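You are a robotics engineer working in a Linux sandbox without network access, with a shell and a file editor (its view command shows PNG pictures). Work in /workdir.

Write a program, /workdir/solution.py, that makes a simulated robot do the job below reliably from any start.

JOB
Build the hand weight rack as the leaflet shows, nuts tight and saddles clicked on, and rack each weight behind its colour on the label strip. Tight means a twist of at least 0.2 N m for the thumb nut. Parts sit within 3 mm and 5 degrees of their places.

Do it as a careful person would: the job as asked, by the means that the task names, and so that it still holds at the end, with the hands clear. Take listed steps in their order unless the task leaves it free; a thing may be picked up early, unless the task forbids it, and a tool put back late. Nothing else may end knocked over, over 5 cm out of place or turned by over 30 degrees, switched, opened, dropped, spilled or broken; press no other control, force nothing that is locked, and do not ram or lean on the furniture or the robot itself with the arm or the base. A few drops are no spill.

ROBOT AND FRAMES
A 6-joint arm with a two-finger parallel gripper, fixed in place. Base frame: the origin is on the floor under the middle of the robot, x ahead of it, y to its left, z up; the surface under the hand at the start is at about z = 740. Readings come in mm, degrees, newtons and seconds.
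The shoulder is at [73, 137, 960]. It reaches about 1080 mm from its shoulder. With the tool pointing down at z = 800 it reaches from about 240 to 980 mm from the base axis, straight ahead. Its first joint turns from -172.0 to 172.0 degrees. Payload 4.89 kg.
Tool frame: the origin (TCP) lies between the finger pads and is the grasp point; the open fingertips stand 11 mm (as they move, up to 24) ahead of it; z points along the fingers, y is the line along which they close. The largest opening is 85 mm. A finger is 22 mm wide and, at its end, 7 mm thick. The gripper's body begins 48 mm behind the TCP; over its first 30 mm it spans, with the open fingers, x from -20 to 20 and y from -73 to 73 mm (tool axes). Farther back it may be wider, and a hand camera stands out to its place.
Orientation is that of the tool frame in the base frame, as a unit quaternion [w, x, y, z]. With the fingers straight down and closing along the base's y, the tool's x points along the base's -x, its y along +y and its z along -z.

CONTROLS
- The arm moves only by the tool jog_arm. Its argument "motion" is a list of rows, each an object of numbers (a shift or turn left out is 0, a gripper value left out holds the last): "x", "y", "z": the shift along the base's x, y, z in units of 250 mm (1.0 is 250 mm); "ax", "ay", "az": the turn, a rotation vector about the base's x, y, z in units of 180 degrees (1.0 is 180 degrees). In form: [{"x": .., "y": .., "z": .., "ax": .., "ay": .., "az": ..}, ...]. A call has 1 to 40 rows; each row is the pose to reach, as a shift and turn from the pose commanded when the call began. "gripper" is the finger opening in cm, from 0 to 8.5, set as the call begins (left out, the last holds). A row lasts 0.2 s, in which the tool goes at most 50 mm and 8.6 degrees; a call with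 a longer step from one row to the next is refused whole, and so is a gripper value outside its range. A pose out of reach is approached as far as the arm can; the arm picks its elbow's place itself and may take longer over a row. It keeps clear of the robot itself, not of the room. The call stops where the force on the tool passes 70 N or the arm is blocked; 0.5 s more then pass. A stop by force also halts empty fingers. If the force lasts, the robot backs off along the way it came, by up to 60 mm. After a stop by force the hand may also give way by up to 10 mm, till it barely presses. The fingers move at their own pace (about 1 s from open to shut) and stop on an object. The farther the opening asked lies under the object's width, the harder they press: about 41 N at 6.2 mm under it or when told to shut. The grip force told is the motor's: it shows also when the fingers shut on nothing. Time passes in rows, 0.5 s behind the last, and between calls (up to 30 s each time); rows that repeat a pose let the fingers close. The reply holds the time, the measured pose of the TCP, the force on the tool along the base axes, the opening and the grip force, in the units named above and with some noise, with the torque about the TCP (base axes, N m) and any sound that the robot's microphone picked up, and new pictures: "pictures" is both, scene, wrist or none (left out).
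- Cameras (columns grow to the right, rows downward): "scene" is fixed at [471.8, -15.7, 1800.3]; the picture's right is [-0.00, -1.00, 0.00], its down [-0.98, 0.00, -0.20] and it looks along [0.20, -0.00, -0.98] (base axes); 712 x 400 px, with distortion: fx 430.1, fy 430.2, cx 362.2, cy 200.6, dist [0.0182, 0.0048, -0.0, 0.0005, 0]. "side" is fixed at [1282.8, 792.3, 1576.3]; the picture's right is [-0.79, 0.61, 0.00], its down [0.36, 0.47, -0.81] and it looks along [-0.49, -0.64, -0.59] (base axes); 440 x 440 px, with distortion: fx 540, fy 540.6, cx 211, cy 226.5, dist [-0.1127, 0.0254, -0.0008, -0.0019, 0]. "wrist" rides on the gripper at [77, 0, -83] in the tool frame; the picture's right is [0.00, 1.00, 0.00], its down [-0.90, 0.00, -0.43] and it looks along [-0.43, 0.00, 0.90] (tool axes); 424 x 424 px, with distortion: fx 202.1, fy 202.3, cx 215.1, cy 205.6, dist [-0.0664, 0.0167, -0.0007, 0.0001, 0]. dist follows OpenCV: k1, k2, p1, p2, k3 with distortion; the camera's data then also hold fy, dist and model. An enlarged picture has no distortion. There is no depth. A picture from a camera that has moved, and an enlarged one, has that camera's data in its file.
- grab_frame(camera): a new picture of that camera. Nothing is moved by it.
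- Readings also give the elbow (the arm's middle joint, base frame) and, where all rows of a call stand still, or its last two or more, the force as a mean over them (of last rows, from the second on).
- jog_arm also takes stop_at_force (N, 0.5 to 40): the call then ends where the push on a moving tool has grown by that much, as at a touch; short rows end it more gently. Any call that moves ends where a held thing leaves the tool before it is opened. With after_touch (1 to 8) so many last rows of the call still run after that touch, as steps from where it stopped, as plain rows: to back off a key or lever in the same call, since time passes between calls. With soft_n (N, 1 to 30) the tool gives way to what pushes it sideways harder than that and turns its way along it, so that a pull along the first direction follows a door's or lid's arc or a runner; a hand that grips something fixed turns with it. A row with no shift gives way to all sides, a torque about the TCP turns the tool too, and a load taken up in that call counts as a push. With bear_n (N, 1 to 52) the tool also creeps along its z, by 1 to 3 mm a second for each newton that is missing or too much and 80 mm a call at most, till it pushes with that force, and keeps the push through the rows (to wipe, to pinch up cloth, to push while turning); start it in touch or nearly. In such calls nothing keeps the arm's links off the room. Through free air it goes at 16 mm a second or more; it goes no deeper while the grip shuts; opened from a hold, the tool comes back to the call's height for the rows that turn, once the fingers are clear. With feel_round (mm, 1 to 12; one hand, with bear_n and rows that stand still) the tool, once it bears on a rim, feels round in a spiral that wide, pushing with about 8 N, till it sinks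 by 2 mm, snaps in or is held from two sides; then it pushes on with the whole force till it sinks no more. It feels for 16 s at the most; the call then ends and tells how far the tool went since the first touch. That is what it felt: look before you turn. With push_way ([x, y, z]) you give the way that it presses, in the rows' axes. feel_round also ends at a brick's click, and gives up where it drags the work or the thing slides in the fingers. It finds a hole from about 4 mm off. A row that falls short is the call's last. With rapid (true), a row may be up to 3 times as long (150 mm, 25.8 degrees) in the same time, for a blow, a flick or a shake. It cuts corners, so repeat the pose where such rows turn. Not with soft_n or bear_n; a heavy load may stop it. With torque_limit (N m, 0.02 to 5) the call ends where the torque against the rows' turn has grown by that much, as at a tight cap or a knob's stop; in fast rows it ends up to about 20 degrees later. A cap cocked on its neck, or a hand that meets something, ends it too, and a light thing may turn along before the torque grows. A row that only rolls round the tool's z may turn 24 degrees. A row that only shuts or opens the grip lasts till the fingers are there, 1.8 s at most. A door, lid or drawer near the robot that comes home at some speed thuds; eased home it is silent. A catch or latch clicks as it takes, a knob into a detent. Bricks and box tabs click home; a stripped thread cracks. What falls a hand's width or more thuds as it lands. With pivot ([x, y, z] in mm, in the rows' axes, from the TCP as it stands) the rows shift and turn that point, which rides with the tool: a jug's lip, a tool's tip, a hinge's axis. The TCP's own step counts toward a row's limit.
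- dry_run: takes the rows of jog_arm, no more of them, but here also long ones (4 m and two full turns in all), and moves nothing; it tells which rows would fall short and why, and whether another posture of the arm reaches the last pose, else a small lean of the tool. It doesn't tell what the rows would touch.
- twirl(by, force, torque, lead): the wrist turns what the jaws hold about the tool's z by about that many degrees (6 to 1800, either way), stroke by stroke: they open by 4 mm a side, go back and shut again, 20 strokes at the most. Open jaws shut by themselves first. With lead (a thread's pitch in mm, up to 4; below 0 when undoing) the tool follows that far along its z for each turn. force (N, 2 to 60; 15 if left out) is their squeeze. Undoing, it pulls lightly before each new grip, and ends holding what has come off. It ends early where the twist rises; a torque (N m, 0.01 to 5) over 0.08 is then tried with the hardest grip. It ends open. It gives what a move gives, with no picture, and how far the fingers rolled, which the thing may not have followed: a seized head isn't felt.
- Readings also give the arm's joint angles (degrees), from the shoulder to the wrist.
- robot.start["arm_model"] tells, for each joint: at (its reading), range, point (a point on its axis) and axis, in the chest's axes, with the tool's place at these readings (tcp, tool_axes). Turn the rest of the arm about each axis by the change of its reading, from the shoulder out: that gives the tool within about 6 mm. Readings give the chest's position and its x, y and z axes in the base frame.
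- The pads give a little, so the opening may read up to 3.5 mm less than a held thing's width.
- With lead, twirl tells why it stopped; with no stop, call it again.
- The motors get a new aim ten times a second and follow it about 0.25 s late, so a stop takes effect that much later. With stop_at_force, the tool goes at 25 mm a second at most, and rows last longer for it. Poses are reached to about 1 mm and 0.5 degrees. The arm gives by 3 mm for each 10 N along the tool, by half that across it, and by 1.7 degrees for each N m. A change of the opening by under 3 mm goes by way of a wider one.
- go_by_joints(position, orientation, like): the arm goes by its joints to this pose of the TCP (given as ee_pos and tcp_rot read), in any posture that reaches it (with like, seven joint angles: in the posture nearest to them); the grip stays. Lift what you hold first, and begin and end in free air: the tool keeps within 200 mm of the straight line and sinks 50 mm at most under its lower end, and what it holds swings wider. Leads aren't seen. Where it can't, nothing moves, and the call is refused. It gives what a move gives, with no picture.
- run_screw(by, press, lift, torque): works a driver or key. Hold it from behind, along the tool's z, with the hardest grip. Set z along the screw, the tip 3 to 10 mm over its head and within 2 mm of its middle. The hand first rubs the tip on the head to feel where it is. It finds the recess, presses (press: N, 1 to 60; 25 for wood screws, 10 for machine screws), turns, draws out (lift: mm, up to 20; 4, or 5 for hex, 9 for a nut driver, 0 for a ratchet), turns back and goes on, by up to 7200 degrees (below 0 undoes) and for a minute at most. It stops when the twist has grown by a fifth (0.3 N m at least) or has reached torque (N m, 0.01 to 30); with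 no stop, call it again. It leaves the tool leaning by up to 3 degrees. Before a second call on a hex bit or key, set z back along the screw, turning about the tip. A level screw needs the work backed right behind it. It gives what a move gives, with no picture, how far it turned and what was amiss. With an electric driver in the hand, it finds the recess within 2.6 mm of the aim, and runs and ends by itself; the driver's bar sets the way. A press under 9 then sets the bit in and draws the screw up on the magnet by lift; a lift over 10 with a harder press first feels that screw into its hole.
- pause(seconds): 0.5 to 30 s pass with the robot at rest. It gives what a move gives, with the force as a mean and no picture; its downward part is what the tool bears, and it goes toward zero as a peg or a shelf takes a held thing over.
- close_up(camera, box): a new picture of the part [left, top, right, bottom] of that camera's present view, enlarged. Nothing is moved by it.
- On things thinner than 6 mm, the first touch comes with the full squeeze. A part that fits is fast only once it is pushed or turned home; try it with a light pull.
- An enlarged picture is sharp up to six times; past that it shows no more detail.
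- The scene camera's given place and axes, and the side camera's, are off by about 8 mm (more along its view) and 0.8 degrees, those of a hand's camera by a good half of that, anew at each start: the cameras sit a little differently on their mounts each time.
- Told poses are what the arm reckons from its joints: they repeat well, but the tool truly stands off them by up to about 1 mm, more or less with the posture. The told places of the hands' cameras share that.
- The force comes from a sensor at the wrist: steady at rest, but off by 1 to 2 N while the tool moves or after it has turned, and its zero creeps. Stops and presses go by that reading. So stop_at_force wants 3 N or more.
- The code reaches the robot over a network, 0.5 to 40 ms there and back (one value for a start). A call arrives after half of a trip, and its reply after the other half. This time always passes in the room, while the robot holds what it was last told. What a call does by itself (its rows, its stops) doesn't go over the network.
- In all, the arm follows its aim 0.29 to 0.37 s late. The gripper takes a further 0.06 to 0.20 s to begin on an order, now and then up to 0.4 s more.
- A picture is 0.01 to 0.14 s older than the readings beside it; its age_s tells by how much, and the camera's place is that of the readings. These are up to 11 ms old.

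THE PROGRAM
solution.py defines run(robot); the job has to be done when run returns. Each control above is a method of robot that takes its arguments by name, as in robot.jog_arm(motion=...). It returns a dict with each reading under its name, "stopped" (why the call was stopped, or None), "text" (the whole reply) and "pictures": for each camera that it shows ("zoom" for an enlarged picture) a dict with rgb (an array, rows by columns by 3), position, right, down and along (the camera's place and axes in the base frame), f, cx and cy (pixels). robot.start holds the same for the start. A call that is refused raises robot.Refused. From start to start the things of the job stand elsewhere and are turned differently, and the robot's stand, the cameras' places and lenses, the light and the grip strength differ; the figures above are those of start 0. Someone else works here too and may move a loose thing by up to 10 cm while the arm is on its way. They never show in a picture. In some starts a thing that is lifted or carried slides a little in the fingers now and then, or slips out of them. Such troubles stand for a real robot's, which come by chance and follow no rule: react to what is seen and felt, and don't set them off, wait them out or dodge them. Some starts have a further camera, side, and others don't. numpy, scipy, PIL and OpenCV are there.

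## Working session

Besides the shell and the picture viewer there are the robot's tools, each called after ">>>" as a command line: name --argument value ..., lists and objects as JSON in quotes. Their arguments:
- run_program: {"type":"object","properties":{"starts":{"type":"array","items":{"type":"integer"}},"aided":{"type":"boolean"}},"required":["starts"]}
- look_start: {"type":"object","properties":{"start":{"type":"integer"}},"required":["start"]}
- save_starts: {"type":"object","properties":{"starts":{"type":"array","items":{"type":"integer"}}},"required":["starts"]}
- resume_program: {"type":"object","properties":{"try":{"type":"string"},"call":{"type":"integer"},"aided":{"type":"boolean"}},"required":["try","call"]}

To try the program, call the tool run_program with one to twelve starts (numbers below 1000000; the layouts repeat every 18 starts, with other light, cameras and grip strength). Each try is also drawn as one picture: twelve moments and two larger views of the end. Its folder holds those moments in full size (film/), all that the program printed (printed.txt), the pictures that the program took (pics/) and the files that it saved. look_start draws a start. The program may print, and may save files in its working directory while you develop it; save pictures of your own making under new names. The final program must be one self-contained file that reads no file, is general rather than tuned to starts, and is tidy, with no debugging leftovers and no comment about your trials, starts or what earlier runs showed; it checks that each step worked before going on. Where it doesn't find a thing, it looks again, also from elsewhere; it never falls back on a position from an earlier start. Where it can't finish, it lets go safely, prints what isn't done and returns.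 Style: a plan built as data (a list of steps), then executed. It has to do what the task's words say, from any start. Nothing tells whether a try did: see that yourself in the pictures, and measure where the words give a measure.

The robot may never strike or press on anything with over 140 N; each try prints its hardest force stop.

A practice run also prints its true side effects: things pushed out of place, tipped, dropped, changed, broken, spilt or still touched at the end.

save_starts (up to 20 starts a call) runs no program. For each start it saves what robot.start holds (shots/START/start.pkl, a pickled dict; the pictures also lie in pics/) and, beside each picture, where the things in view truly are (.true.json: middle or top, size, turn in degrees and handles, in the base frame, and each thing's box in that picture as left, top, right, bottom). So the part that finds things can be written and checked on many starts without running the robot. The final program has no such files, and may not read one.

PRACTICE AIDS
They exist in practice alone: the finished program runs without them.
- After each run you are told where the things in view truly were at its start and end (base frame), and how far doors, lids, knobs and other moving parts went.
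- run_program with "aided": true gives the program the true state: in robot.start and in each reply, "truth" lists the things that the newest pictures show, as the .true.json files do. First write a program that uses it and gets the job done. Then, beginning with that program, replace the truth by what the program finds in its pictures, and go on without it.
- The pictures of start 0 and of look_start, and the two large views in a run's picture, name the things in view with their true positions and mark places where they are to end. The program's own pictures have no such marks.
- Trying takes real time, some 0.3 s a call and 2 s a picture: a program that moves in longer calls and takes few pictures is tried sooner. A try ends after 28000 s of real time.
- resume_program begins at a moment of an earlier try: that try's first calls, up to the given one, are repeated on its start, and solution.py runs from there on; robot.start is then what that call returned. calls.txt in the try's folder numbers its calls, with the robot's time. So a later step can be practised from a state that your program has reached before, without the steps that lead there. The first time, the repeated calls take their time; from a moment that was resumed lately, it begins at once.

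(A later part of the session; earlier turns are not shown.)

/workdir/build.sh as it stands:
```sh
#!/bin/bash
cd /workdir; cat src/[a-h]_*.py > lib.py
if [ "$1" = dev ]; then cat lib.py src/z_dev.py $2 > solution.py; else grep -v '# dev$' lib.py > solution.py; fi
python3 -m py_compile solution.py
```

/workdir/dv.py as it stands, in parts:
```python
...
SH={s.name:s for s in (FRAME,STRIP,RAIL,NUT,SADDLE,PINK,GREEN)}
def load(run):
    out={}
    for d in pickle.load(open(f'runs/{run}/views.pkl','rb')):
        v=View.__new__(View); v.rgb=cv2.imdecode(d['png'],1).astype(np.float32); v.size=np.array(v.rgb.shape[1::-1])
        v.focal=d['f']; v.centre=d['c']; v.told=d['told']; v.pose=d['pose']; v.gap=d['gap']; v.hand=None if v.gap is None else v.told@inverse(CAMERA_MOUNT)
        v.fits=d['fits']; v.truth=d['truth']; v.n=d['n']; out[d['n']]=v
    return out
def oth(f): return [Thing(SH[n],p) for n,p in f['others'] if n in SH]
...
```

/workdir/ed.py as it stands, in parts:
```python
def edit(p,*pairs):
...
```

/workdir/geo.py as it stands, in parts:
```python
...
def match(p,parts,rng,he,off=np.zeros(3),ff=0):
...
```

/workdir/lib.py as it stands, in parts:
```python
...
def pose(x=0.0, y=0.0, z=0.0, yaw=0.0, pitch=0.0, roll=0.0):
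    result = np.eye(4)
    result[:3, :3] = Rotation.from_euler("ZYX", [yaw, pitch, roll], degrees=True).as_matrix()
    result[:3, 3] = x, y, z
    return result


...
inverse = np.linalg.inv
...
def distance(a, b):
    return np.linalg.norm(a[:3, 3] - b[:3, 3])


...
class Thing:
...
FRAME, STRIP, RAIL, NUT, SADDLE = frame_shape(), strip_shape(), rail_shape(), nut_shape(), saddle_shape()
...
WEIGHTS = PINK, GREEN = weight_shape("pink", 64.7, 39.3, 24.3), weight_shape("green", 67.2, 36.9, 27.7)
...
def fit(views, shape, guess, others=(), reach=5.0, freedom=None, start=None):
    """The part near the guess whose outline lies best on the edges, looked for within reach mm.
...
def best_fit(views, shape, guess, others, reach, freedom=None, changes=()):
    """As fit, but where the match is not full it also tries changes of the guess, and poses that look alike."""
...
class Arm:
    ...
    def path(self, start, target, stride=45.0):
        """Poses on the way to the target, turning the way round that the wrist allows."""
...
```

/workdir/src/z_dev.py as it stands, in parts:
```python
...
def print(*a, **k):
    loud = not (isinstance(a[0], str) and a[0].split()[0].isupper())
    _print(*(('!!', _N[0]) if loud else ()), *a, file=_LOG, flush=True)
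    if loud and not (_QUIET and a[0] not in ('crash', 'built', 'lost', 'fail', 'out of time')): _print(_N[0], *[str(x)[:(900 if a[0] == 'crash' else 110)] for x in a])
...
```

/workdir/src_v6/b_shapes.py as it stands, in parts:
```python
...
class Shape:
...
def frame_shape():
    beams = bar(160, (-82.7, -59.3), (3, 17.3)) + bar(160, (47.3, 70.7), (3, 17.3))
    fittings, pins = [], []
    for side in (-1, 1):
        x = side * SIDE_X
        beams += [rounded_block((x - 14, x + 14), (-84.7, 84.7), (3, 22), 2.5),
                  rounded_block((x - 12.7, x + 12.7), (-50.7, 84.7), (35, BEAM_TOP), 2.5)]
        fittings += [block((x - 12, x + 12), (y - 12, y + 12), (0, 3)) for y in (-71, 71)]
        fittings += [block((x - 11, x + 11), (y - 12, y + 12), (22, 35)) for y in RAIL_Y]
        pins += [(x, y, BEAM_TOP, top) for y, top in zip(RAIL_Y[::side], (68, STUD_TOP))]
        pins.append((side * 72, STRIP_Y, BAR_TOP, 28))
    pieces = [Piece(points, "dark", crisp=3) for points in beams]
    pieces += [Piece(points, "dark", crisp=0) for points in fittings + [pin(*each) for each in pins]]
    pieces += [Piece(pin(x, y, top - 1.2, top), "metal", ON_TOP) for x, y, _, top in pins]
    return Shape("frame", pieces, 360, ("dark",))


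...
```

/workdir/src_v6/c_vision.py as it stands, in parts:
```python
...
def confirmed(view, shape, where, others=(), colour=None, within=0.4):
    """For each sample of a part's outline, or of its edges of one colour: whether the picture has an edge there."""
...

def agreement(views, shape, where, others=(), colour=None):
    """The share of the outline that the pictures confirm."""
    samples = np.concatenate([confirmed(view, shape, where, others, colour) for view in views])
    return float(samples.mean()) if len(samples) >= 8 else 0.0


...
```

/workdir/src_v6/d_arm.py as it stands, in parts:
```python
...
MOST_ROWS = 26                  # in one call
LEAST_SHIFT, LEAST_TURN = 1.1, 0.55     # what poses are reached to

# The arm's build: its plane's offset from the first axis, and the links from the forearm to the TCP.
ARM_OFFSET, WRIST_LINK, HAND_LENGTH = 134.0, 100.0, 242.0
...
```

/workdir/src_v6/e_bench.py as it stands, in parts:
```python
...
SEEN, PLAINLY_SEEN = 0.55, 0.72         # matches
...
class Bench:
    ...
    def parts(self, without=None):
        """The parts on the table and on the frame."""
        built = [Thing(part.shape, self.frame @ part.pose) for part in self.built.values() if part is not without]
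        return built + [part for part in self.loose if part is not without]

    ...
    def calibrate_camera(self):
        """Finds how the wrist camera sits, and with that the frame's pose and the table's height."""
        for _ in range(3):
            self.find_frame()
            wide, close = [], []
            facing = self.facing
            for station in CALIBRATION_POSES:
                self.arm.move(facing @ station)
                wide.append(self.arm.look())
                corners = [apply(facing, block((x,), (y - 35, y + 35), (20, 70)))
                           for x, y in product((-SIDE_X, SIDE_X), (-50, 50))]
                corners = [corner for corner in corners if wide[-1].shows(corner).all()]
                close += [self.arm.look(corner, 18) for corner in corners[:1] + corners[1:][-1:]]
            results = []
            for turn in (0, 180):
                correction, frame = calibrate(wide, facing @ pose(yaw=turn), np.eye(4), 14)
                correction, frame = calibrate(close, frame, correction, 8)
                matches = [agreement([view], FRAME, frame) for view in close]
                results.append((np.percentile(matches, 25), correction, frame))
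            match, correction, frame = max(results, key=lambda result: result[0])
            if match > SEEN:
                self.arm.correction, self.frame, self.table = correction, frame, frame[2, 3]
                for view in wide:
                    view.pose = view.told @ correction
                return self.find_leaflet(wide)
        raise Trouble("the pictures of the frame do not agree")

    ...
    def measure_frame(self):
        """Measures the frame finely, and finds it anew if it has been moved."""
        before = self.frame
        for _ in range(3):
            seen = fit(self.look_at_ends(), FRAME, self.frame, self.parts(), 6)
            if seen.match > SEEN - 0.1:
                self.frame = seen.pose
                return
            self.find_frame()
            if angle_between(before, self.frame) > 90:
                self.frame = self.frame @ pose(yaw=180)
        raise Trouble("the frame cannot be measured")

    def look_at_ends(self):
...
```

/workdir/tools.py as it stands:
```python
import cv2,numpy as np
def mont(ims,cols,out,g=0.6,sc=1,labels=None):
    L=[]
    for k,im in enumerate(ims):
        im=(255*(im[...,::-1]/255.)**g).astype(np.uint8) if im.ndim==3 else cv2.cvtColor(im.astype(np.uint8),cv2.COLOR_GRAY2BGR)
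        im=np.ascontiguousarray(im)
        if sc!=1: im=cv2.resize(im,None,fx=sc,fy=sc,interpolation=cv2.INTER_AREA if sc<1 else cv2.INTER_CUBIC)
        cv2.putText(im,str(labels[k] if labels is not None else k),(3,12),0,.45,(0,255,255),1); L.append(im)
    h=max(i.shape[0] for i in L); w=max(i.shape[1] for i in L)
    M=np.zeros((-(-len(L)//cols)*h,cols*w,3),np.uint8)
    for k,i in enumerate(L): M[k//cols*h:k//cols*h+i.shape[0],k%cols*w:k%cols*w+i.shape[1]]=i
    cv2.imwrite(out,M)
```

```bash
cd /workdir && sed -n 400,900p src/f_build.py; cat src/z_dev.py
```

```text
                      for rest in ((0, 0), *shape.rests) for turn in shape.turns]
            self.width = arm.gap
            self.put_down(min(places, key=lambda place: self.awkwardness(place) + tilt_of(place) / 3))
        elif bench.held:
            bench.held = None
            arm.grip(self.width)
        if arm.pose[2, 3] < bench.table + 150:
            self.withdraw(60)
        bench.rise()

    def leave_off(self):
        """Frees the hand; where no free spot can be reached, it sets the part down right beneath it."""
        arm, bench = self.arm, self.bench
        with suppress(Trouble, arm.robot.Refused):
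            self.free_hand()
        with suppress(Trouble, arm.robot.Refused):
            if bench.held:
                arm.feel(at_height(arm.pose, bench.table), 6)
                self.release()


# ------------------------------------------------------------------ building

ATTEMPTS = 8
NUT_TORQUE = 0.4                # N m


@dataclass(eq=False)
class Step:
    title: str
    shape: Shape
    place: np.ndarray           # in the axes of the part that carries it
    entry: float                # how far above its place the part first meets the rack
    proud: float                # how far above its place it may stand when it has been set on
    fasten: object = None       # the Builder's method that takes it from there
    carrier: "Step" = None      # none stands for the frame


class Builder(Handler):
    """Carries out the steps of the plan."""

    def __init__(self, arm, bench, plan):
        super().__init__(arm, bench)
        self.plan = plan

    def goal(self, step):
        carrier = self.bench.built[step.carrier].pose if step.carrier else np.eye(4)
        return self.bench.frame @ carrier @ step.place

    def fetch(self, step):
        """Takes the handiest part for the step."""
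        goals = [self.goal(step)]
        for _ in range(6):
            costs = {part: self.best_move(part, goals)[0] if tilt_of(part.pose) < 2 else np.inf
                     for part in self.bench.loose if part.shape is step.shape}
            if not costs:
                raise Missing(f"no {step.shape.name} is to be seen")
            part = min(costs, key=lambda each: (not self.astray(each), costs[each], self.arm.stretch(each.pose)))
            if costs[part] < np.inf:
                return self.take(part, goals)
            self.rearrange(part)
        raise Trouble(f"the {step.shape.name} does not lie so that it can be fitted")

    def astray(self, part):
        """Whether the part has fallen over, on to something or into the frame."""
        return tilt_of(part.pose) > 2 or part.pose[2, 3] > self.bench.table + 3 or self.bench.over_frame(part.middle)

    def measure_carrier(self, step):
        """Measures afresh how the rail runs under the hand."""
        arm, bench = self.arm, self.bench
        rail = bench.built[step.carrier]
        stretch = [self.goal(step)[:3, 3], apply(at_height(arm.pose, self.goal(step)[2, 3]), (-85, 0, 0))]
        seen = fit([arm.look(stretch)], RAIL, bench.frame @ rail.pose, bench.parts(rail) + bench.in_hand(), 3,
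                   spread(0.001, 2, 0.001, 0.001, 0.001, 0.001))
        if seen.match > SEEN:
            rail.pose = inverse(bench.frame) @ seen.pose

    def mount(self, step):
        """Sets the held part on its place, measuring anew whenever it catches; tells whether it is fast there."""
        for _ in range(4):
            turn = min(step.shape.turns, key=lambda each: self.awkwardness(self.goal(step) @ each))
            self.travel(self.hand_for(self.goal(step) @ turn, step.entry + 25))
            self.bench.check_rack()
            if step.carrier:
                self.measure_carrier(step)
            self.measure_held()
            goal = self.goal(step) @ turn
            if self.insert(step, goal):
                return step.fasten is None or step.fasten(self, goal)
        raise Trouble(f"the {step.shape.name} does not go home")

    def insert(self, step, goal):
        """Lowers the part on to its place, feeling round for pins; tells whether it went down far enough."""
        arm = self.arm
        arm.snapped = False
        arm.settle(self.hand_for(goal, step.entry + 4))
        first = self.lower(goal)
        if first > step.proud and step.shape not in WEIGHTS and not arm.snapped:
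            arm.jog([arm.pose] * 5, bear_n=12, feel_round=2.5)
            self.check_grip()
        print('INSERT', step.title, '%.1f' % first, (inverse(goal) @ self.arm.pose @ self.bench.held.pose)[:3, 3], arm.snapped)  # dev
        return arm.snapped or self.height_over(goal) < step.proud

    def click(self, goal):
        """Presses the saddle down and listens for its snap."""
        if not self.arm.snapped:
            self.arm.jog([self.arm.pose] * 6, bear_n=14)
            self.check_grip()
        return self.arm.snapped

    def screw(self, goal):
        """Turns the nut down until it is tight."""
        arm = self.arm
        for _ in range(6):
            reply = arm.note(arm.robot.twirl(by=1800, lead=THREAD_PITCH, torque=NUT_TORQUE))
            print('SCREW', self.height_over(goal))  # dev
            if "torque" in (reply["stopped"] or ""):
                return True
        self.release()
        raise Trouble("the nut does not come tight")

    def inspect(self, step):
        """Tells whether the step's part is seen at its place, and if so takes note of it."""
        bench, goal = self.bench, self.goal(step)

        def in_place(seen):
            off = inverse(goal) @ seen.pose
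            print('PLACED', step.title, '%.2f' % seen.match, off[:3, 3], turn_between(np.eye(4), off))  # dev
            turned = tilt_of(seen.pose) if step.shape is NUT else angle_between(goal, seen.pose)
            return seen.match > SEEN - 0.05 and distance(goal, seen.pose) < 2.5 and turned < 4

        freedom = spread(3, 3, 1, 0.3, 1, 20)
        seen = bench.examine(step.shape, goal, bench.things(), 4, freedom)
        if not in_place(seen):
            views = bench.look_round(goal[:3, 3], apply(goal, step.shape.points))
            guess = goal @ pose(yaw=yaw_of(inverse(goal) @ seen.pose))
            seen = fit(views, step.shape, guess, bench.things(), 4, freedom)
            if not in_place(seen):
                return False
        off = inverse(goal) @ seen.pose
        bench.built[step] = Thing(step.shape, inverse(bench.frame) @ goal @ pose(*off[:2, 3], yaw=yaw_of(off)))
        return True

    def places_for(self, step):
        """The steps at which to try the part: a saddle snaps on some pegs only, so it may serve any that is free."""
        if step.shape is not SADDLE:
            return [step]
        free = [each for each in self.plan if each.shape is SADDLE and each not in self.bench.built]
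        return sorted(free, key=lambda each: [other.place[0, 3] for other in free].index(each.place[0, 3])
                      < free.index(each))

    def attempt(self, step):
        self.fetch(step)
        for place in self.places_for(step):
            if self.mount(place):
                self.release()
                if not self.inspect(place):
                    raise Trouble(f"the {place.title} is not seen at its place")
                return
        raise Trouble(f"the {step.shape.name} does not hold")

    def do(self, step):
        """Works on the step until it is done; after each trouble it frees the hand and looks about."""
        troubles, upset = 0, False
        while step not in self.bench.built:
            self.play = PLAY + (0, 0, 6, -4)[troubles % 4]
            try:
                if upset:
                    self.free_hand()
                    near = apply(self.arm.pose, (0, 0, -100))
                    self.bench.measure_frame()
                    self.bench.survey([step.shape], near)
                    upset = False
                elif step.shape is not SADDLE or not any(each.shape is SADDLE for each in self.bench.built):
                    self.bench.measure_frame()
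                self.attempt(step)
            except (Trouble, self.arm.robot.Refused) as trouble:
                print(f"{step.title}: {trouble}")
                troubles, upset = troubles + (ATTEMPTS // 2 if isinstance(trouble, Missing) else 1), True
                if troubles >= ATTEMPTS:
                    raise Trouble(f"gave up on the {step.title}") from trouble

    def review(self):
        """Looks whether the parts that lie loose on the rack are still at their places."""
        bench = self.bench
        for step in self.plan:
            if step.shape in (STRIP, *WEIGHTS):
                bench.look_over(apply(bench.facing, (0, 70, 0)), 280)
                del bench.built[step]
                self.inspect(step)


# ------------------------------------------------------------------ the job

def make_plan():
    """The leaflet's steps in their order."""
    strip = Step("label strip", STRIP, pose(0, STRIP_Y, BAR_TOP), entry=11, proud=2)
    rails = [Step(f"{name} rail", RAIL, pose(0, y, BEAM_TOP), entry=STUD_TOP - BEAM_TOP, proud=2)
             for name, y in zip(("front", "back"), RAIL_Y)]
    rail_top = BEAM_TOP + RAIL_HEIGHT
    nuts = [Step(f"nut on the {rail.title}", NUT, pose(x, y, rail_top), entry=STUD_TOP - rail_top, proud=10.5,
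                 fasten=Builder.screw) for rail, x, y in zip(rails, (-SIDE_X, SIDE_X), RAIL_Y)]
    saddles = [Step(f"saddle {k + 1} on the {rail.title}", SADDLE, pose(x, 0, RAIL_HEIGHT - SKIRT), entry=SKIRT,
                    proud=2, fasten=Builder.click, carrier=rail) for rail in rails for k, x in enumerate(PEG_X)]
    weights = [Step(f"{shape.name} in place {k + 1}", shape,
                    pose(x, np.mean(RAIL_Y), rail_top - SKIRT + SADDLE_FLOOR, 90), entry=10, proud=3)
               for k, (x, shape) in enumerate(zip(PEG_X, (PINK, PINK, GREEN, GREEN)))]
    return [strip, *rails, *nuts, *saddles, *weights]


def run(robot):
    plan = make_plan()
    arm = Arm(robot)
    bench = Bench(arm, [step.shape for step in plan])
    builder = Builder(arm, bench, plan)
    try:
        bench.calibrate_camera()
        bench.survey(bench.shapes)
        for _ in range(3):
            for step in plan:
                builder.do(step)
            builder.review()
            if len(bench.built) == len(plan):
                break
    except Exception as trouble:        # whatever it is, the hand has to let go safely
        print(f"Stopping: {trouble}")
        builder.leave_off()
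    left = [step.title for step in plan if step not in bench.built]
    print("Not done: " + ", ".join(left) if left else "The rack is built and the weights are racked.")


# ---- development hooks
import pickle, time, traceback
np.set_printoptions(precision=2, suppress=True, linewidth=200)
_LOG = open('log.txt', 'w'); _print = print; _N = [0]; _VIEWS = []; _QUIET = []
def print(*a, **k):
    loud = not (isinstance(a[0], str) and a[0].split()[0].isupper())
    _print(*(('!!', _N[0]) if loud else ()), *a, file=_LOG, flush=True)
    if loud and not (_QUIET and a[0] not in ('crash', 'built', 'lost', 'fail', 'out of time')): _print(_N[0], *[str(x)[:(900 if a[0] == 'crash' else 110)] for x in a])
class _Spy:
    def __init__(s, r): s._r = r; s.start = r.start; s.Refused = r.Refused; s.truth = None
    def __getattr__(s, name):
        def call(**k):
            if time.time() - _T0 > _LIMIT[0]: raise RuntimeError('dev time limit')
            r = getattr(s._r, name)(**k); _N[0] += 1
            skip = ('time_s', 'ee_pos', 'tcp_rot', 'contact_force', 'ft_torque', 'finger_gap', 'gripper_force', 'joint', 'elbow', 'chest', 'mean force', 'stopped', 'stops so')
            extra = [l for l in r['text'].split('\n') if not l.startswith(skip)]
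            o = {a: (round(b, 2) if isinstance(b, float) else b) for a, b in k.items() if a != 'motion'}
            if 'ee_pos' in r and (o or extra or r['stopped']):
                print('CALL', _N[0], name, o, 't', r['time_s'], r['ee_pos'], 'F', r['contact_force'], 'M', r['ft_torque'], 'gap', r['finger_gap'], r['gripper_force'], (r['stopped'] or '').replace("the force on the tool changed by as much as was asked; the commanded pose now lies on the row's line, as far along as the tool got", 'TOUCH'), extra or '')
            s.truth = r.get('truth')
            return r
        return call
_jog = Arm.jog
def _djog(self, poses, **o):
    p0 = self.pose; r = _jog(self, poses, **o)
    who = [f.name for f in traceback.extract_stack()[-4:-1]]
    print('JOG', _N[0], *who, self.pose[:3, 3].round(), 'y%.0f t%.0f' % (yaw_of(self.pose), tilt_of(self.pose)), 'by', poses[-1][:3, 3] - p0[:3, 3], 'err', self.pose[:3, 3] - poses[-1][:3, 3], turn_between(poses[-1], self.pose), 'gap', self.gap, 'F', r['contact_force'])
    return r
Arm.jog = _djog
_look = Arm.look
def _dlook(self, *a, **k):
    v = _look(self, *a, **k); v.n = _N[0]; v.fits = []
    _VIEWS.append(dict(n=v.n, png=cv2.imencode('.png', v.rgb.astype(np.uint8))[1], told=v.told, pose=v.pose.copy(), f=v.focal, c=v.centre, gap=v.gap, fits=v.fits, truth=self.robot.truth))
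    return v
Arm.look = _dlook
_fit = fit
def fit(views, shape, guess, others=(), reach=5.0, freedom=None, start=None):
    t = _fit(views, shape, guess, others, reach, freedom, start); d = inverse(guess) @ t.pose
    who = [f.name for f in traceback.extract_stack()[-9:-1] if f.name[0] != '<' and f.name not in ('best', 'best_fit', 'g')]
    if start is None or reach == 2: print('FIT', ','.join(str(v.n) for v in views), who[-2], who[-1], shape.name, '%.2f' % t.match, d[:3, 3], turn_between(np.eye(4), d))
    for view in views: view.fits.append(dict(shape=shape.name, guess=guess.copy(), pose=t.pose.copy(), match=t.match, freedom=freedom, reach=reach, who=who, ns=[v.n for v in views], start=start, others=[(o.shape.name, o.pose.astype(np.float32)) for o in others]))
    return t
_STATES = {}
def _save(self):
    b = self.bench; L = lambda p: np.asarray(p, float).round(6).tolist(); T = lambda t: (t.shape.name, L(t.pose))
    _STATES[_N[0]] = dict(corr=L(self.arm.correction), frame=L(b.frame), leaflet=L(b.leaflet.pose), built={self.plan.index(s): L(t.pose) for s, t in b.built.items()}, loose=[T(t) for t in b.loose], spots=[T(t) for t in b.spots], held=b.held and T(b.held))
def _saving(name):
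    f = getattr(Builder, name)
    def g(self, *a, **k):
        _save(self); return f(self, *a, **k)
    setattr(Builder, name, g)
for _name in ('free_hand', 'attempt', 'rearrange', 'mount'): _saving(_name)
_do = Builder.do
def _ddo(self, step):
    b = self.bench
    if step in b.built: return
    print('STEP', step.title, 'call', _N[0], 't', self.arm.reading['time_s'], 'frame', b.frame[:3, 3], '%.2f' % yaw_of(b.frame), 'cpu %.0f' % time.process_time(), 'wall %.0f' % (time.time() - _T0), 'loose', len(b.loose))
    return _do(self, step)
_T0 = time.time(); _LIMIT = [4500]
Builder.do = _ddo
_leave = Builder.leave_off
def _dleave(self): print('crash', traceback.format_exc()[-500:]); _leave(self)
Builder.leave_off = _dleave
_run = run
def run(robot):
    try: _run(_Spy(robot))
    except RuntimeError as e: print('out of time', e)
    except Exception: print('crash', traceback.format_exc()[-500:])
    finally: pickle.dump(_VIEWS, open('views.pkl', 'wb')); pickle.dump(_STATES, open('states.pkl', 'wb'))
```

```bash
cd /workdir && cat > e1.py <<'EOF'
from ed import edit
edit('src/c_vision.py','''def agreement(views, shape, where, others=(), colour=None):
    """The share of the outline that the pictures confirm."""
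    samples = np.concatenate([confirmed(view, shape, where, others, colour) for view in views])''','''def agreement(views, shape, where, others=(), colour=None, within=0.4):
    """The share of the outline that the pictures confirm to within so many mm."""
    samples = np.concatenate([confirmed(view, shape, where, others, colour, within) for view in views])''')
edit('src/e_bench.py','''matches = [agreement([view], FRAME, frame) for view in close]''','''matches = [agreement([view], FRAME, frame, within=POSE_ERROR) for view in close]''')
edit('src/d_arm.py','''LEAST_SHIFT, LEAST_TURN = 1.1, 0.55     # what poses are reached to
''','''LEAST_SHIFT, LEAST_TURN = 1.1, 0.55     # what poses are reached to
POSE_ERROR = 1.0                # how far the hand may stand off its told pose
''')
EOF
python3 e1.py; cat ed.py
cat > mg.py <<'EOF'
import glob,sys,re,collections,numpy as np
D=collections.defaultdict(list)
for p in sys.argv[1:]:
  for f in sorted(glob.glob(f'runs/{p}_start*/log.txt')):
    for l in open(f):
        w=l.split()
        if not w: continue
        if w[0]=='FIT':
            m=re.match(r'FIT \S+ (\S+) (\S+) (.*?) (\d\.\d\d) \[',l)
            if m and m[2] in('measure_frame','measure_carrier','examine'): D[(m[1] if m[2]=='examine' else '',m[2],m[3])].append(float(m[4]))
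        elif w[0] in('HELD','PLACED'):
            m=re.match(r'(\w+) (.*?) (\d\.\d\d) \[',l); D[(m[1],m[2].split()[0][:6],'')].append(float(m[3]))
        elif w[0]=='RACKCHECK' and int(w[1])>40: D[('RACK','','')].append(float(w[2]))
for k,v in sorted(D.items()):
    v=np.sort(v); print(*k,len(v),'low',v[:4],'p5 %.2f'%np.percentile(v,5),'med %.2f'%np.median(v))
EOF
python3 mg.py 014 019 023
```

```text
def edit(p,*pairs):
    p='/workdir/src/'+p; s=open(p).read()
    for a,b in zip(pairs[::2],pairs[1::2]):
        if isinstance(a,tuple):
            assert s.count(a[0])==1,(s.count(a[0]),a[0]); i=s.index(a[0]); j=s.index(a[1],i) if a[1] else len(s); s=s[:i]+b+s[j:]
        else:
            assert s.count(a)==1,(s.count(a),a); s=s.replace(a,b)
    open(p,'w').write(s)
 measure_carrier rail 125 low [0.   0.05 0.69 0.71] p5 0.74 med 0.99
 measure_frame frame 319 low [0.49 0.55 0.55 0.58] p5 0.63 med 0.77
HELD green  23 low [0.77 0.85 0.86 0.87] p5 0.85 med 0.91
HELD label  38 low [0.81 0.81 0.82 0.82] p5 0.82 med 1.00
HELD pink  23 low [0.75 0.8  0.84 0.85] p5 0.80 med 0.87
HELD rail  61 low [0.9  0.92 0.92 0.92] p5 0.92 med 0.96
HELD saddle  144 low [0.41 0.71 0.72 0.74] p5 0.75 med 0.86
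HELD thumb  32 low [0.77 0.81 0.81 0.9 ] p5 0.81 med 0.99
PLACED back  29 low [0.98 0.98 0.98 0.98] p5 0.98 med 0.99
PLACED front  30 low [0.97 0.97 0.98 0.98] p5 0.97 med 0.99
PLACED green  28 low [0.66 0.66 0.7  0.7 ] p5 0.67 med 0.75
PLACED label  41 low [0.74 0.77 0.77 0.88] p5 0.77 med 1.00
PLACED nut  14 low [0.88 0.96 0.98 0.98] p5 0.93 med 0.99
PLACED pink  28 low [0.58 0.61 0.63 0.65] p5 0.62 med 0.70
PLACED saddle  62 low [0.8  0.82 0.85 0.85] p5 0.85 med 0.94
RACK   266 low [0.54 0.61 0.63 0.63] p5 0.71 med 0.90
inspect examine green weight 28 low [0.66 0.66 0.7  0.7 ] p5 0.67 med 0.75
inspect examine label strip 73 low [0.74 0.77 0.77 0.83] p5 0.85 med 1.00
inspect examine pink weight 28 low [0.58 0.61 0.63 0.65] p5 0.62 med 0.70
inspect examine rail 118 low [0.89 0.89 0.9  0.9 ] p5 0.91 med 0.97
inspect examine saddle 62 low [0.8  0.82 0.85 0.85] p5 0.85 med 0.94
inspect examine thumb nut 20 low [0.59 0.59 0.6  0.66] p5 0.59 med 0.98
measure_held examine green weight 23 low [0.77 0.85 0.86 0.87] p5 0.85 med 0.91
measure_held examine label strip 76 low [0.81 0.81 0.82 0.82] p5 0.83 med 0.99
measure_held examine pink weight 59 low [0.26 0.29 0.29 0.34] p5 0.34 med 0.57
measure_held examine rail 122 low [0.85 0.87 0.89 0.9 ] p5 0.90 med 0.96
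measure_held examine saddle 324 low [0.15 0.17 0.19 0.21] p5 0.24 med 0.71
measure_held examine thumb nut 36 low [0.49 0.5  0.52 0.52] p5 0.52 med 0.99
pick_up examine green weight 45 low [0.67 0.73 0.74 0.74] p5 0.74 med 0.90
pick_up examine label strip 102 low [0.   0.8  0.81 0.82] p5 0.91 med 0.99
pick_up examine pink weight 47 low [0.   0.62 0.63 0.64] p5 0.63 med 0.89
pick_up examine rail 192 low [0.88 0.89 0.9  0.9 ] p5 0.91 med 0.94
pick_up examine saddle 101 low [0.   0.26 0.66 0.7 ] p5 0.78 med 0.91
pick_up examine thumb nut 86 low [0.   0.   0.   0.57] p5 0.58 med 0.95
scan examine green weight 99 low [0.67 0.71 0.74 0.75] p5 0.79 med 0.91
scan examine label strip 129 low [0.35 0.39 0.75 0.78] p5 0.85 med 1.00
scan examine pink weight 137 low [0.25 0.27 0.31 0.32] p5 0.39 med 0.78
scan examine rail 287 low [0.26 0.28 0.28 0.29] p5 0.57 med 0.94
scan examine saddle 341 low [0.13 0.17 0.17 0.18] p5 0.32 med 0.91
scan examine thumb nut 137 low [0.16 0.17 0.17 0.19] p5 0.20 med 0.97
take examine green weight 46 low [0.74 0.75 0.76 0.77] p5 0.76 med 0.88
take examine label strip 122 low [0.9 0.9 0.9 0.9] p5 0.90 med 1.00
take examine pink weight 48 low [0.58 0.61 0.61 0.61] p5 0.61 med 0.94
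take examine rail 192 low [0.85 0.85 0.87 0.88] p5 0.90 med 0.95
take examine saddle 104 low [0.61 0.78 0.83 0.84] p5 0.84 med 0.95
take examine thumb nut 81 low [0.7  0.71 0.72 0.73] p5 0.76 med 1.00Traceback (most recent call last):
  File "/workdir/e1.py", line 2, in <module>
    edit('src/c_vision.py','''def agreement(views, shape, where, others=(), colour=None):
    ~~~~^^^^^^^^^^^^^^^^^^^^^^^^^^^^^^^^^^^^^^^^^^^^^^^^^^^^^^^^^^^^^^^^^^^^^^^^^^^^^^^^^
        """The share of the outline that the pictures confirm."""
        ^^^^^^^^^^^^^^^^^^^^^^^^^^^^^^^^^^^^^^^^^^^^^^^^^^^^^^^^^
        samples = np.concatenate([confirmed(view, shape, where, others, colour) for view in views])''','''def agreement(views, shape, where, others=(), colour=None, within=0.4):
        ^^^^^^^^^^^^^^^^^^^^^^^^^^^^^^^^^^^^^^^^^^^^^^^^^^^^^^^^^^^^^^^^^^^^^^^^^^^^^^^^^^^^^^^^^^^^^^^^^^^^^^^^^^^^^^^^^^^^^^^^^^^^^^^^^^^^^^^^^^^^^^^^^^^^^^^^^^^^^^^^^^^^^^^^^
        """The share of the outline that the pictures confirm to within so many mm."""
        ^^^^^^^^^^^^^^^^^^^^^^^^^^^^^^^^^^^^^^^^^^^^^^^^^^^^^^^^^^^^^^^^^^^^^^^^^^^^^^
        samples = np.concatenate([confirmed(view, shape, where, others, colour, within) for view in views])''')
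        ^^^^^^^^^^^^^^^^^^^^^^^^^^^^^^^^^^^^^^^^^^^^^^^^^^^^^^^^^^^^^^^^^^^^^^^^^^^^^^^^^^^^^^^^^^^^^^^^^^^^^^^
  File "/workdir/ed.py", line 2, in edit
    p='/workdir/src/'+p; s=open(p).read()
                           ~~~~^^^
FileNotFoundError: [Errno 2] No such file or directory: '/workdir/src/src/c_vision.py'
```

```bash
cd /workdir && sed -i "s#'src/#'#" e1.py && python3 e1.py && grep -H "examine pink weight 0\.[56]" runs/0{14,19,23}_*/log.txt | grep -v measure_held | cut -c1-150 | head -60
```

```text
runs/014_start181/log.txt:FIT 69 scan examine pink weight 0.65 [0.55 0.48 0.  ] [-0.   -0.   -0.04]
runs/014_start181/log.txt:FIT 70 scan examine pink weight 0.59 [0.52 0.51 0.  ] [ 0.   -0.    0.01]
runs/014_start181/log.txt:FIT 75 scan examine pink weight 0.63 [0.59 0.31 0.  ] [-0.   -0.    0.03]
runs/014_start181/log.txt:FIT 89 scan examine pink weight 0.58 [0.25 0.1  0.  ] [-0.   -0.   -0.02]
runs/014_start181/log.txt:FIT 94 scan examine pink weight 0.59 [0.21 0.05 0.  ] [-0.   -0.    0.02]
runs/014_start182/log.txt:FIT 69 scan examine pink weight 0.66 [-0.07  0.    0.  ] [ 0.    0.   -0.02]
runs/014_start182/log.txt:FIT 70 scan examine pink weight 0.65 [0.53 0.14 0.  ] [-0.   -0.    0.01]
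runs/014_start182/log.txt:FIT 74 scan examine pink weight 0.66 [ 0.44 -0.13  0.  ] [ 0.   -0.   -0.01]
runs/014_start182/log.txt:FIT 88 scan examine pink weight 0.63 [0.31 0.2  0.  ] [-0.    0.    0.07]
runs/014_start183/log.txt:FIT 55 scan examine pink weight 0.69 [ 0.65 -0.06  0.  ] [-0.    0.   -0.18]
runs/014_start183/log.txt:FIT 68 scan examine pink weight 0.58 [0.24 0.21 0.  ] [ 0.   -0.   -0.02]
runs/014_start183/log.txt:FIT 69 scan examine pink weight 0.64 [ 0.22 -0.01  0.  ] [-0.    0.    0.13]
runs/014_start183/log.txt:FIT 74 scan examine pink weight 0.61 [0.56 0.69 0.  ] [-0.   -0.    0.12]
runs/014_start183/log.txt:FIT 84 scan examine pink weight 0.58 [0.21 0.07 0.  ] [-0.    0.   -0.04]
runs/014_start183/log.txt:FIT 89 scan examine pink weight 0.63 [0.26 0.18 0.  ] [-0.   -0.    0.03]
runs/014_start184/log.txt:FIT 67 scan examine pink weight 0.65 [0.22 0.46 0.  ] [0.   0.   0.04]
runs/014_start184/log.txt:FIT 92 scan examine pink weight 0.66 [0.09 0.31 0.  ] [-0.   -0.    0.07]
runs/014_start184/log.txt:FIT 605 take examine pink weight 0.67 [-0.07 -0.54  0.01] [ 0.  0. -0.]
runs/014_start184/log.txt:FIT 636 take examine pink weight 0.66 [ 0.34 -1.14  0.  ] [-0.    0.   -0.05]
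runs/014_start184/log.txt:FIT 738 inspect examine pink weight 0.68 [ 0.28 -0.73  0.76] [-0.3   0.3   0.09]
runs/014_start184/log.txt:FIT 741 inspect examine pink weight 0.66 [0.44 0.14 0.49] [0.12 0.59 0.25]
runs/014_start185/log.txt:FIT 66 scan examine pink weight 0.50 [0.31 0.13 0.  ] [0.   0.   0.01]
runs/014_start185/log.txt:FIT 90 scan examine pink weight 0.54 [0.33 0.42 0.  ] [-0.    0.   -0.04]
runs/014_start185/log.txt:FIT 545 take examine pink weight 0.62 [0.39 0.15 0.01] [ 0.    0.   -0.18]
runs/014_start185/log.txt:FIT 575 take examine pink weight 0.64 [ 0.37 -0.16  0.01] [ 0.   0.  -0.1]
runs/014_start185/log.txt:FIT 586 pick_up examine pink weight 0.62 [ 0.24 -0.64  0.01] [-0.   -0.    0.17]
runs/014_start185/log.txt:FIT 688 inspect examine pink weight 0.65 [-0.49 -1.46  1.  ] [-0.4   0.44 -0.27]
runs/014_start185/log.txt:FIT 691 inspect examine pink weight 0.65 [ 0.08 -0.06  0.95] [0.2  0.64 0.27]
runs/014_start187/log.txt:FIT 68 scan examine pink weight 0.63 [0.3  0.06 0.  ] [-0.   -0.   -0.07]
runs/014_start187/log.txt:FIT 628 take examine pink weight 0.64 [-0.77 -0.66  0.01] [-0. -0. -0.]
runs/014_start187/log.txt:FIT 637 pick_up examine pink weight 0.64 [-0.14  0.51  0.01] [-0.    0.   -0.09]
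runs/014_start187/log.txt:FIT 659 take examine pink weight 0.61 [0.02 0.37 0.  ] [ 0.    0.   -0.05]
runs/014_start187/log.txt:FIT 680 scan examine pink weight 0.54 [-0.27 -0.49  0.  ] [-0.    0.    0.06]
runs/014_start187/log.txt:FIT 700 take examine pink weight 0.58 [-0.02 -0.06  0.01] [-0. -0.  0.]
runs/014_start187/log.txt:FIT 720 scan examine pink weight 0.58 [-0.   -0.26  0.  ] [ 0. -0. -0.]
runs/014_start187/log.txt:FIT 740 take examine pink weight 0.61 [0.06 0.21 0.01] [-0.   -0.    0.03]
runs/014_start187/log.txt:FIT 748 pick_up examine pink weight 0.69 [0.01 0.46 0.01] [ 0.  0. -0.]
runs/014_start187/log.txt:FIT 862 inspect examine pink weight 0.65 [0.73 0.09 1.44] [ 0.22  0.44 -0.07]
runs/014_start188/log.txt:FIT 68 scan examine pink weight 0.59 [0.45 0.41 0.  ] [0.   0.   0.07]
runs/014_start188/log.txt:FIT 73 scan examine pink weight 0.65 [ 0.4  -0.04  0.  ] [0.   0.   0.03]
runs/014_start188/log.txt:FIT 633 take examine pink weight 0.68 [-0.07 -0.24  0.  ] [-0.    0.    0.01]
runs/014_start188/log.txt:FIT 652 inspect examine pink weight 0.67 [-0.05 -0.36  1.16] [ 0.1   0.36 -0.14]
runs/014_start188/log.txt:FIT 662 take examine pink weight 0.63 [ 0.39 -0.41  0.01] [-0.  0. -0.]
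runs/014_start189/log.txt:FIT 54 scan examine pink weight 0.61 [ 1.17 -0.69  0.  ] [-0.   -0.   -0.18]
runs/014_start189/log.txt:FIT 69 scan examine pink weight 0.63 [0.34 0.21 0.  ] [ 0.    0.   -0.02]
runs/014_start189/log.txt:FIT 70 scan examine pink weight 0.54 [ 0.59 -0.27  0.  ] [-0.    0.    0.12]
runs/014_start189/log.txt:FIT 75 scan examine pink weight 0.63 [0.5  0.12 0.  ] [-0. -0.  0.]
runs/014_start189/log.txt:FIT 90 scan examine pink weight 0.65 [ 0.65 -0.17  0.  ] [ 0.    0.   -0.15]
runs/014_start189/log.txt:FIT 95 scan examine pink weight 0.66 [ 0.25 -0.03  0.  ] [-0.    0.    0.02]
runs/014_start189/log.txt:FIT 612 take examine pink weight 0.62 [ 0.12 -0.12  0.01] [0. 0. 0.]
runs/014_start189/log.txt:FIT 641 take examine pink weight 0.61 [-0.03 -0.69  0.01] [ 0.    0.   -0.21]
runs/014_start189/log.txt:FIT 649 pick_up examine pink weight 0.68 [ 0.14 -0.03  0.01] [-0.    0.    0.33]
runs/014_start189/log.txt:FIT 756 inspect examine pink weight 0.69 [ 0.75 -0.18  1.05] [-0.31  0.28 -0.24]
runs/014_start189/log.txt:FIT 759 inspect examine pink weight 0.61 [0.91 0.32 0.89] [ 0.47  0.24 -0.1 ]
runs/014_start190/log.txt:FIT 69 scan examine pink weight 0.59 [ 0.15 -0.17  0.  ] [-0.   -0.    0.03]
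runs/014_start190/log.txt:FIT 70 scan examine pink weight 0.68 [ 0.7  -0.07  0.  ] [-0.   -0.    0.02]
runs/014_start190/log.txt:FIT 75 scan examine pink weight 0.61 [0.48 0.43 0.  ] [-0.   -0.    0.05]
runs/014_start190/log.txt:FIT 90 scan examine pink weight 0.56 [ 0.35 -0.22  0.  ] [-0.   -0.    0.02]
runs/014_start191/log.txt:FIT 54 scan examine pink weight 0.68 [ 0.92 -0.09  0.  ] [-0.    0.   -0.01]
runs/014_start191/log.txt:FIT 70 scan examine pink weight 0.60 [0.5  0.11 0.  ] [ 0.  -0.   0.1]
```

```bash
cd /workdir && export OMP_NUM_THREADS=1 && cat dv.py | head -50 && python3 dv.py 014_start187 68,628,659,680,700,862 1.3 3
```

```text
import pickle,sys,cv2,numpy as np
import lib
from lib import *
from tools import mont
np.set_printoptions(precision=2, suppress=True, linewidth=200)
SH={s.name:s for s in (FRAME,STRIP,RAIL,NUT,SADDLE,PINK,GREEN)}
def load(run):
    out={}
    for d in pickle.load(open(f'runs/{run}/views.pkl','rb')):
        v=View.__new__(View); v.rgb=cv2.imdecode(d['png'],1).astype(np.float32); v.size=np.array(v.rgb.shape[1::-1])
        v.focal=d['f']; v.centre=d['c']; v.told=d['told']; v.pose=d['pose']; v.gap=d['gap']; v.hand=None if v.gap is None else v.told@inverse(CAMERA_MOUNT)
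        v.fits=d['fits']; v.truth=d['truth']; v.n=d['n']; out[d['n']]=v
    return out
def oth(f): return [Thing(SH[n],p) for n,p in f['others'] if n in SH]
def draw(v,items=None,sc=2,g=0.6,win=3):
    im=(255*(v.rgb/255)**g).astype(np.uint8); im=cv2.resize(im,None,fx=sc,fy=sc,interpolation=cv2.INTER_CUBIC)
    if items is None: items=[(SH[f['shape']],f['pose'],oth(f)) for f in v.fits if f['shape'] in SH]
    for sh,p,o in items:
        ol=outline_of(v,sh,p,o)
        if not len(ol.points): continue
        off=edge_offsets(v,ol,win)
        for px,e in zip(ol.pixels,off):
            c=(255,0,0) if not np.isfinite(e) else (0,255,255) if abs(e)<1 else (255,0,255)
            cv2.circle(im,tuple(np.round(((px+.5)*sc-.5)*16).astype(int)),12,c,-1,cv2.LINE_AA,4)
    return im
if __name__=='__main__':
    V=load(sys.argv[1]); ns=[int(a) for a in sys.argv[2].split(',')]
    sc=float(sys.argv[3]) if len(sys.argv)>3 else 1.5
    cols=int(sys.argv[4]) if len(sys.argv)>4 else min(len(ns),2 if len(ns)<=4 else 3)
    mont([draw(V[n],[] if len(sys.argv)>5 else None,sc=sc) for n in ns],cols,'v/a.png',1,1,ns)
def mkview(d):
    v=View.__new__(View); v.rgb=cv2.imdecode(d['png'],1).astype(np.float32); v.size=np.array(v.rgb.shape[1::-1])
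    v.focal=d['f']; v.centre=d['c']; v.told=d['told']; v.pose=d['pose']; v.gap=d['gap']; v.hand=None if v.gap is None else v.told@inverse(CAMERA_MOUNT); v.n=d['n']; v.fits=[]
    return v
```

View /workdir/v/a.png

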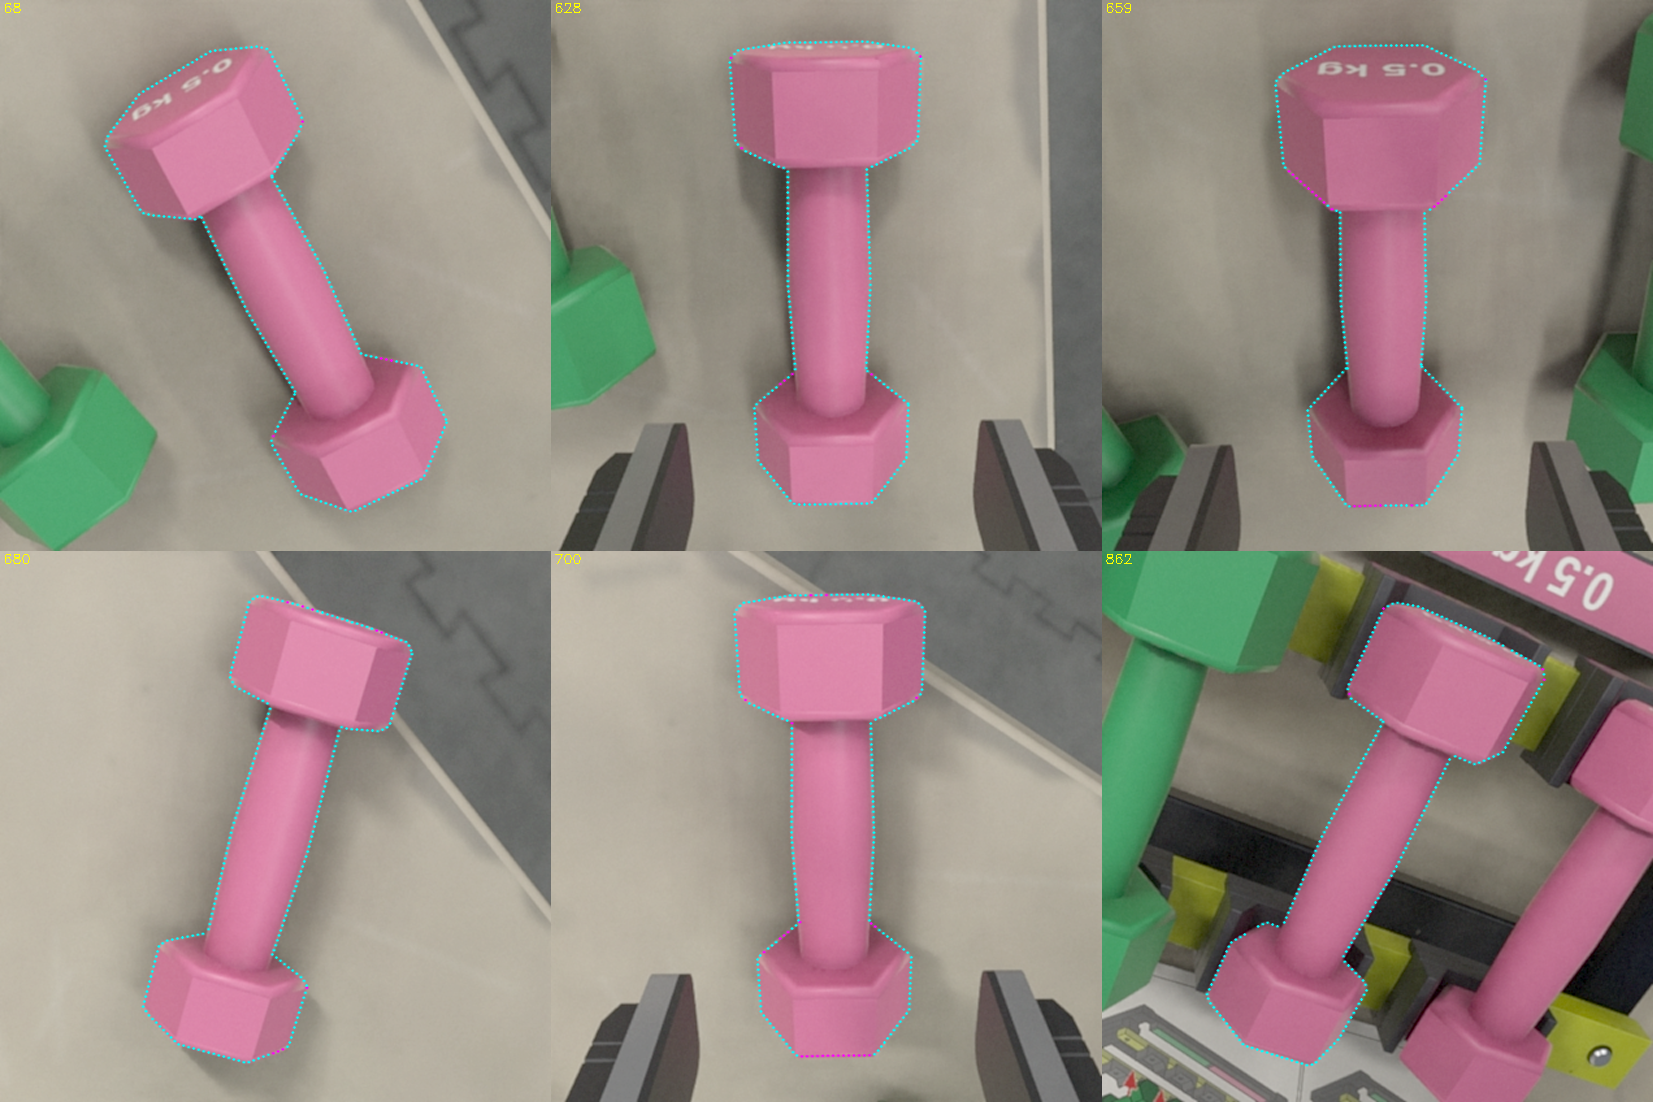

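```bash
cd /workdir && export OMP_NUM_THREADS=1 && cat > e2.py <<'EOF'
from ed import edit
edit('e_bench.py','''            seen = fit(self.look_at_ends(), FRAME, self.frame, self.parts(), 6)
            if seen.match > SEEN - 0.1:
''','''            views = self.look_at_ends()
            seen = fit(views, FRAME, self.frame, self.parts(), 6)
            if agreement(views, FRAME, seen.pose, self.parts(), within=POSE_ERROR) > SEEN:
''')
EOF
python3 e2.py; ./build.sh; cat > mg2.py <<'EOF'
import sys,glob,os,collections
from dv import *
from multiprocessing import Pool
def one(run):
    V=load(run); out=[]
    for n,v in V.items():
        for f in v.fits:
            if f['ns'][0]!=n or f['start'] is not None or f['shape'] not in SH: continue
            sh=SH[f['shape']]; vs=[V[k] for k in f['ns']]
            if f['who'][-1]=='measure_frame':
                out.append((('frame',),agreement(vs,FRAME,f['pose'],oth(f),within=1.0),run,n))
                if n%3==0:
                  for d in (pose(12,0),pose(0,12),pose(0,25),pose(25,0)):
                    t=fit(vs,FRAME,f['pose']@d,[Thing(o.shape,f['pose']@d@inverse(f['pose'])@o.pose) for o in oth(f)],6)
                    if distance(t.pose,f['pose'])>2: out.append((('wrong',str(d[:2,3])),agreement(vs,FRAME,t.pose,oth(f),within=1.0),run,n))
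            elif sh in WEIGHTS and f['who'][-1]=='examine':
                t=fit(vs,sh,f['guess'],oth(f),f['reach'],f['freedom']); out.append(((f['who'][-2],sh.name),t.match,run,n))
    return out
runs=[os.path.basename(r) for p in sys.argv[1:] for r in sorted(glob.glob(f'runs/{p}_start*'))]
D=collections.defaultdict(list)
with Pool(2) as p:
    for r in p.imap(one,runs):
        for k,m,run,n in r: D[k].append((round(m,2),run[-3:],n))
for k,v in sorted(D.items()):
    v.sort(); print(*k,len(v),v[:3],'med',v[len(v)//2][0],'top',v[-3:] if k[0]=='wrong' else '')
EOF
time python3 mg2.py 014 019
```

```text
frame 174 [(0.7, '222', 348), (0.77, '221', 401), (0.78, '218', 221)] med 0.9 top 
inspect green weight 28 [(0.87, '185', 626), (0.89, '188', 718), (0.89, '188', 778)] med 0.94 top 
inspect pink weight 28 [(0.9, '191', 770), (0.92, '184', 658), (0.93, '185', 688)] med 0.97 top 
measure_held green weight 15 [(0.92, '191', 723), (0.94, '191', 754), (0.97, '189', 687)] med 0.99 top 
measure_held pink weight 50 [(0.22, '185', 561), (0.25, '185', 561), (0.3, '185', 561)] med 0.53 top 
pick_up green weight 19 [(0.75, '189', 715), (0.8, '189', 681), (0.83, '193', 710)] med 0.92 top 
pick_up pink weight 16 [(0.0, '187', 710), (0.86, '189', 649), (0.88, '185', 556)] med 0.94 top 
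scan green weight 55 [(0.7, '188', 751), (0.8, '187', 821), (0.83, '185', 69)] med 0.92 top 
scan pink weight 88 [(0.0, '189', 83), (0.0, '190', 54), (0.0, '190', 78)] med 0.96 top 
take green weight 20 [(0.71, '188', 754), (0.77, '185', 635), (0.77, '187', 824)] med 0.9 top 
take pink weight 16 [(0.92, '187', 700), (0.96, '191', 641), (0.96, '193', 640)] med 0.98 top 
wrong [ 0. 12.] 54 [(0.31, '187', 96), (0.43, '212', 111), (0.43, '222', 348)] med 0.61 top [(0.81, '189', 696), (0.81, '191', 693), (0.82, '191', 636)]
wrong [ 0. 25.] 54 [(0.42, '222', 348), (0.43, '223', 282), (0.46, '223', 333)] med 0.64 top [(0.82, '191', 246), (0.83, '191', 636), (0.83, '191', 693)]
wrong [12.  0.] 54 [(0.09, '187', 225), (0.11, '189', 345), (0.13, '188', 261)] med 0.24 top [(0.41, '219', 270), (0.42, '187', 96), (0.46, '193', 90)]
wrong [25.  0.] 54 [(0.09, '189', 345), (0.09, '189', 606), (0.09, '191', 246)] med 0.23 top [(0.37, '193', 90), (0.39, '182', 309), (0.39, '218', 189)]
real	0m57.672s
user	1m46.131s
sys	0m6.363s
```

```bash
cd /workdir && export OMP_NUM_THREADS=1 && cat > e3.py <<'EOF'
from ed import edit
edit('e_bench.py','''            seen = fit(views, FRAME, self.frame, self.parts(), 6)
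''','''            seen = best_fit(views, FRAME, self.frame, self.parts(), 6)
''')
edit('b_shapes.py','''    return Shape("frame", pieces, 360, ("dark",))''','''    return Shape("frame", pieces, 360, ("dark",), lookalikes=tuple(pose(y=y) for y in range(-100, 101, 10) if y))''')
EOF
python3 e3.py; ./build.sh; cat > mg3.py <<'EOF'
import sys,glob,os,collections,time
from dv import *
from multiprocessing import Pool
def one(run):
    V=load(run); out=[]
    for n,v in V.items():
        for f in v.fits:
            if f['ns'][0]!=n or f['start'] is not None or f['shape'] not in SH: continue
            vs=[V[k] for k in f['ns']]
            if f['who'][-1]=='measure_frame':
                t0=time.time(); t=best_fit(vs,FRAME,f['guess'],oth(f),6)
                out.append((('true',),distance(t.pose,f['pose']),run,n)); out.append((('time',),time.time()-t0,run,n))
                if n%4==0:
                  for d in (pose(0,14),pose(2,-25)):
                    t=best_fit(vs,FRAME,f['pose']@d,[Thing(o.shape,f['pose']@d@inverse(f['pose'])@o.pose) for o in oth(f)],6)
                    out.append((('wrong',str(d[:2,3])),distance(t.pose,f['pose']),run,n))
    return out
runs=[os.path.basename(r) for p in sys.argv[1:] for r in sorted(glob.glob(f'runs/{p}_start*'))]
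D=collections.defaultdict(list)
with Pool(2) as p:
    for r in p.imap(one,runs):
        for k,m,run,n in r: D[k].append((round(float(m),2),run[-3:],n))
for k,v in sorted(D.items()):
    v.sort(); print(*k,len(v),'med',v[len(v)//2][0],'top',v[-6:])
EOF
time python3 mg3.py 014 019 023
```

```text
Still running in the background as job /tmp/bash_jobs.1000/3d6954d37db2 (pid 9009).
```

```bash
cd /workdir && for s in 246 250; do echo $s; cat runs/024_start$s/printed.txt; grep -v "jog_arm$\|close_up$" runs/024_start$s/calls.txt | head -30 | cut -c1-140; done
```

```text
246
saddle 1 on the front rail: the fingers met something on their way to the saddle
pink weight in place 2: the pink weight has slipped
pink weight in place 2: a move was stopped (stopped in row 3: the held thing left the tool; the commanded pose is now the measured one)
The rack is built and the weights are racked.
214 293.9 s twirl
215 358.1 s twirl
216 386.1 s twirl
247 499.4 s twirl
248 565.7 s twirl
249 592.8 s twirl
250
pink weight in place 1: the pink weight was not grasped as meant
The rack is built and the weights are racked.
217 282.9 s twirl
218 345.4 s twirl
219 410.8 s twirl
249 518.0 s twirl
250 579.6 s twirl
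251 616.6 s twirl
```

```bash
cd /workdir && cat /tmp/bash_jobs.1000/3d6954d37db2/std*; ps aux | grep mg3 | head -4
```

```text
agent     9264  0.0  0.0   4320  2696 ?        S    11:07   0:00 grep mg3
```

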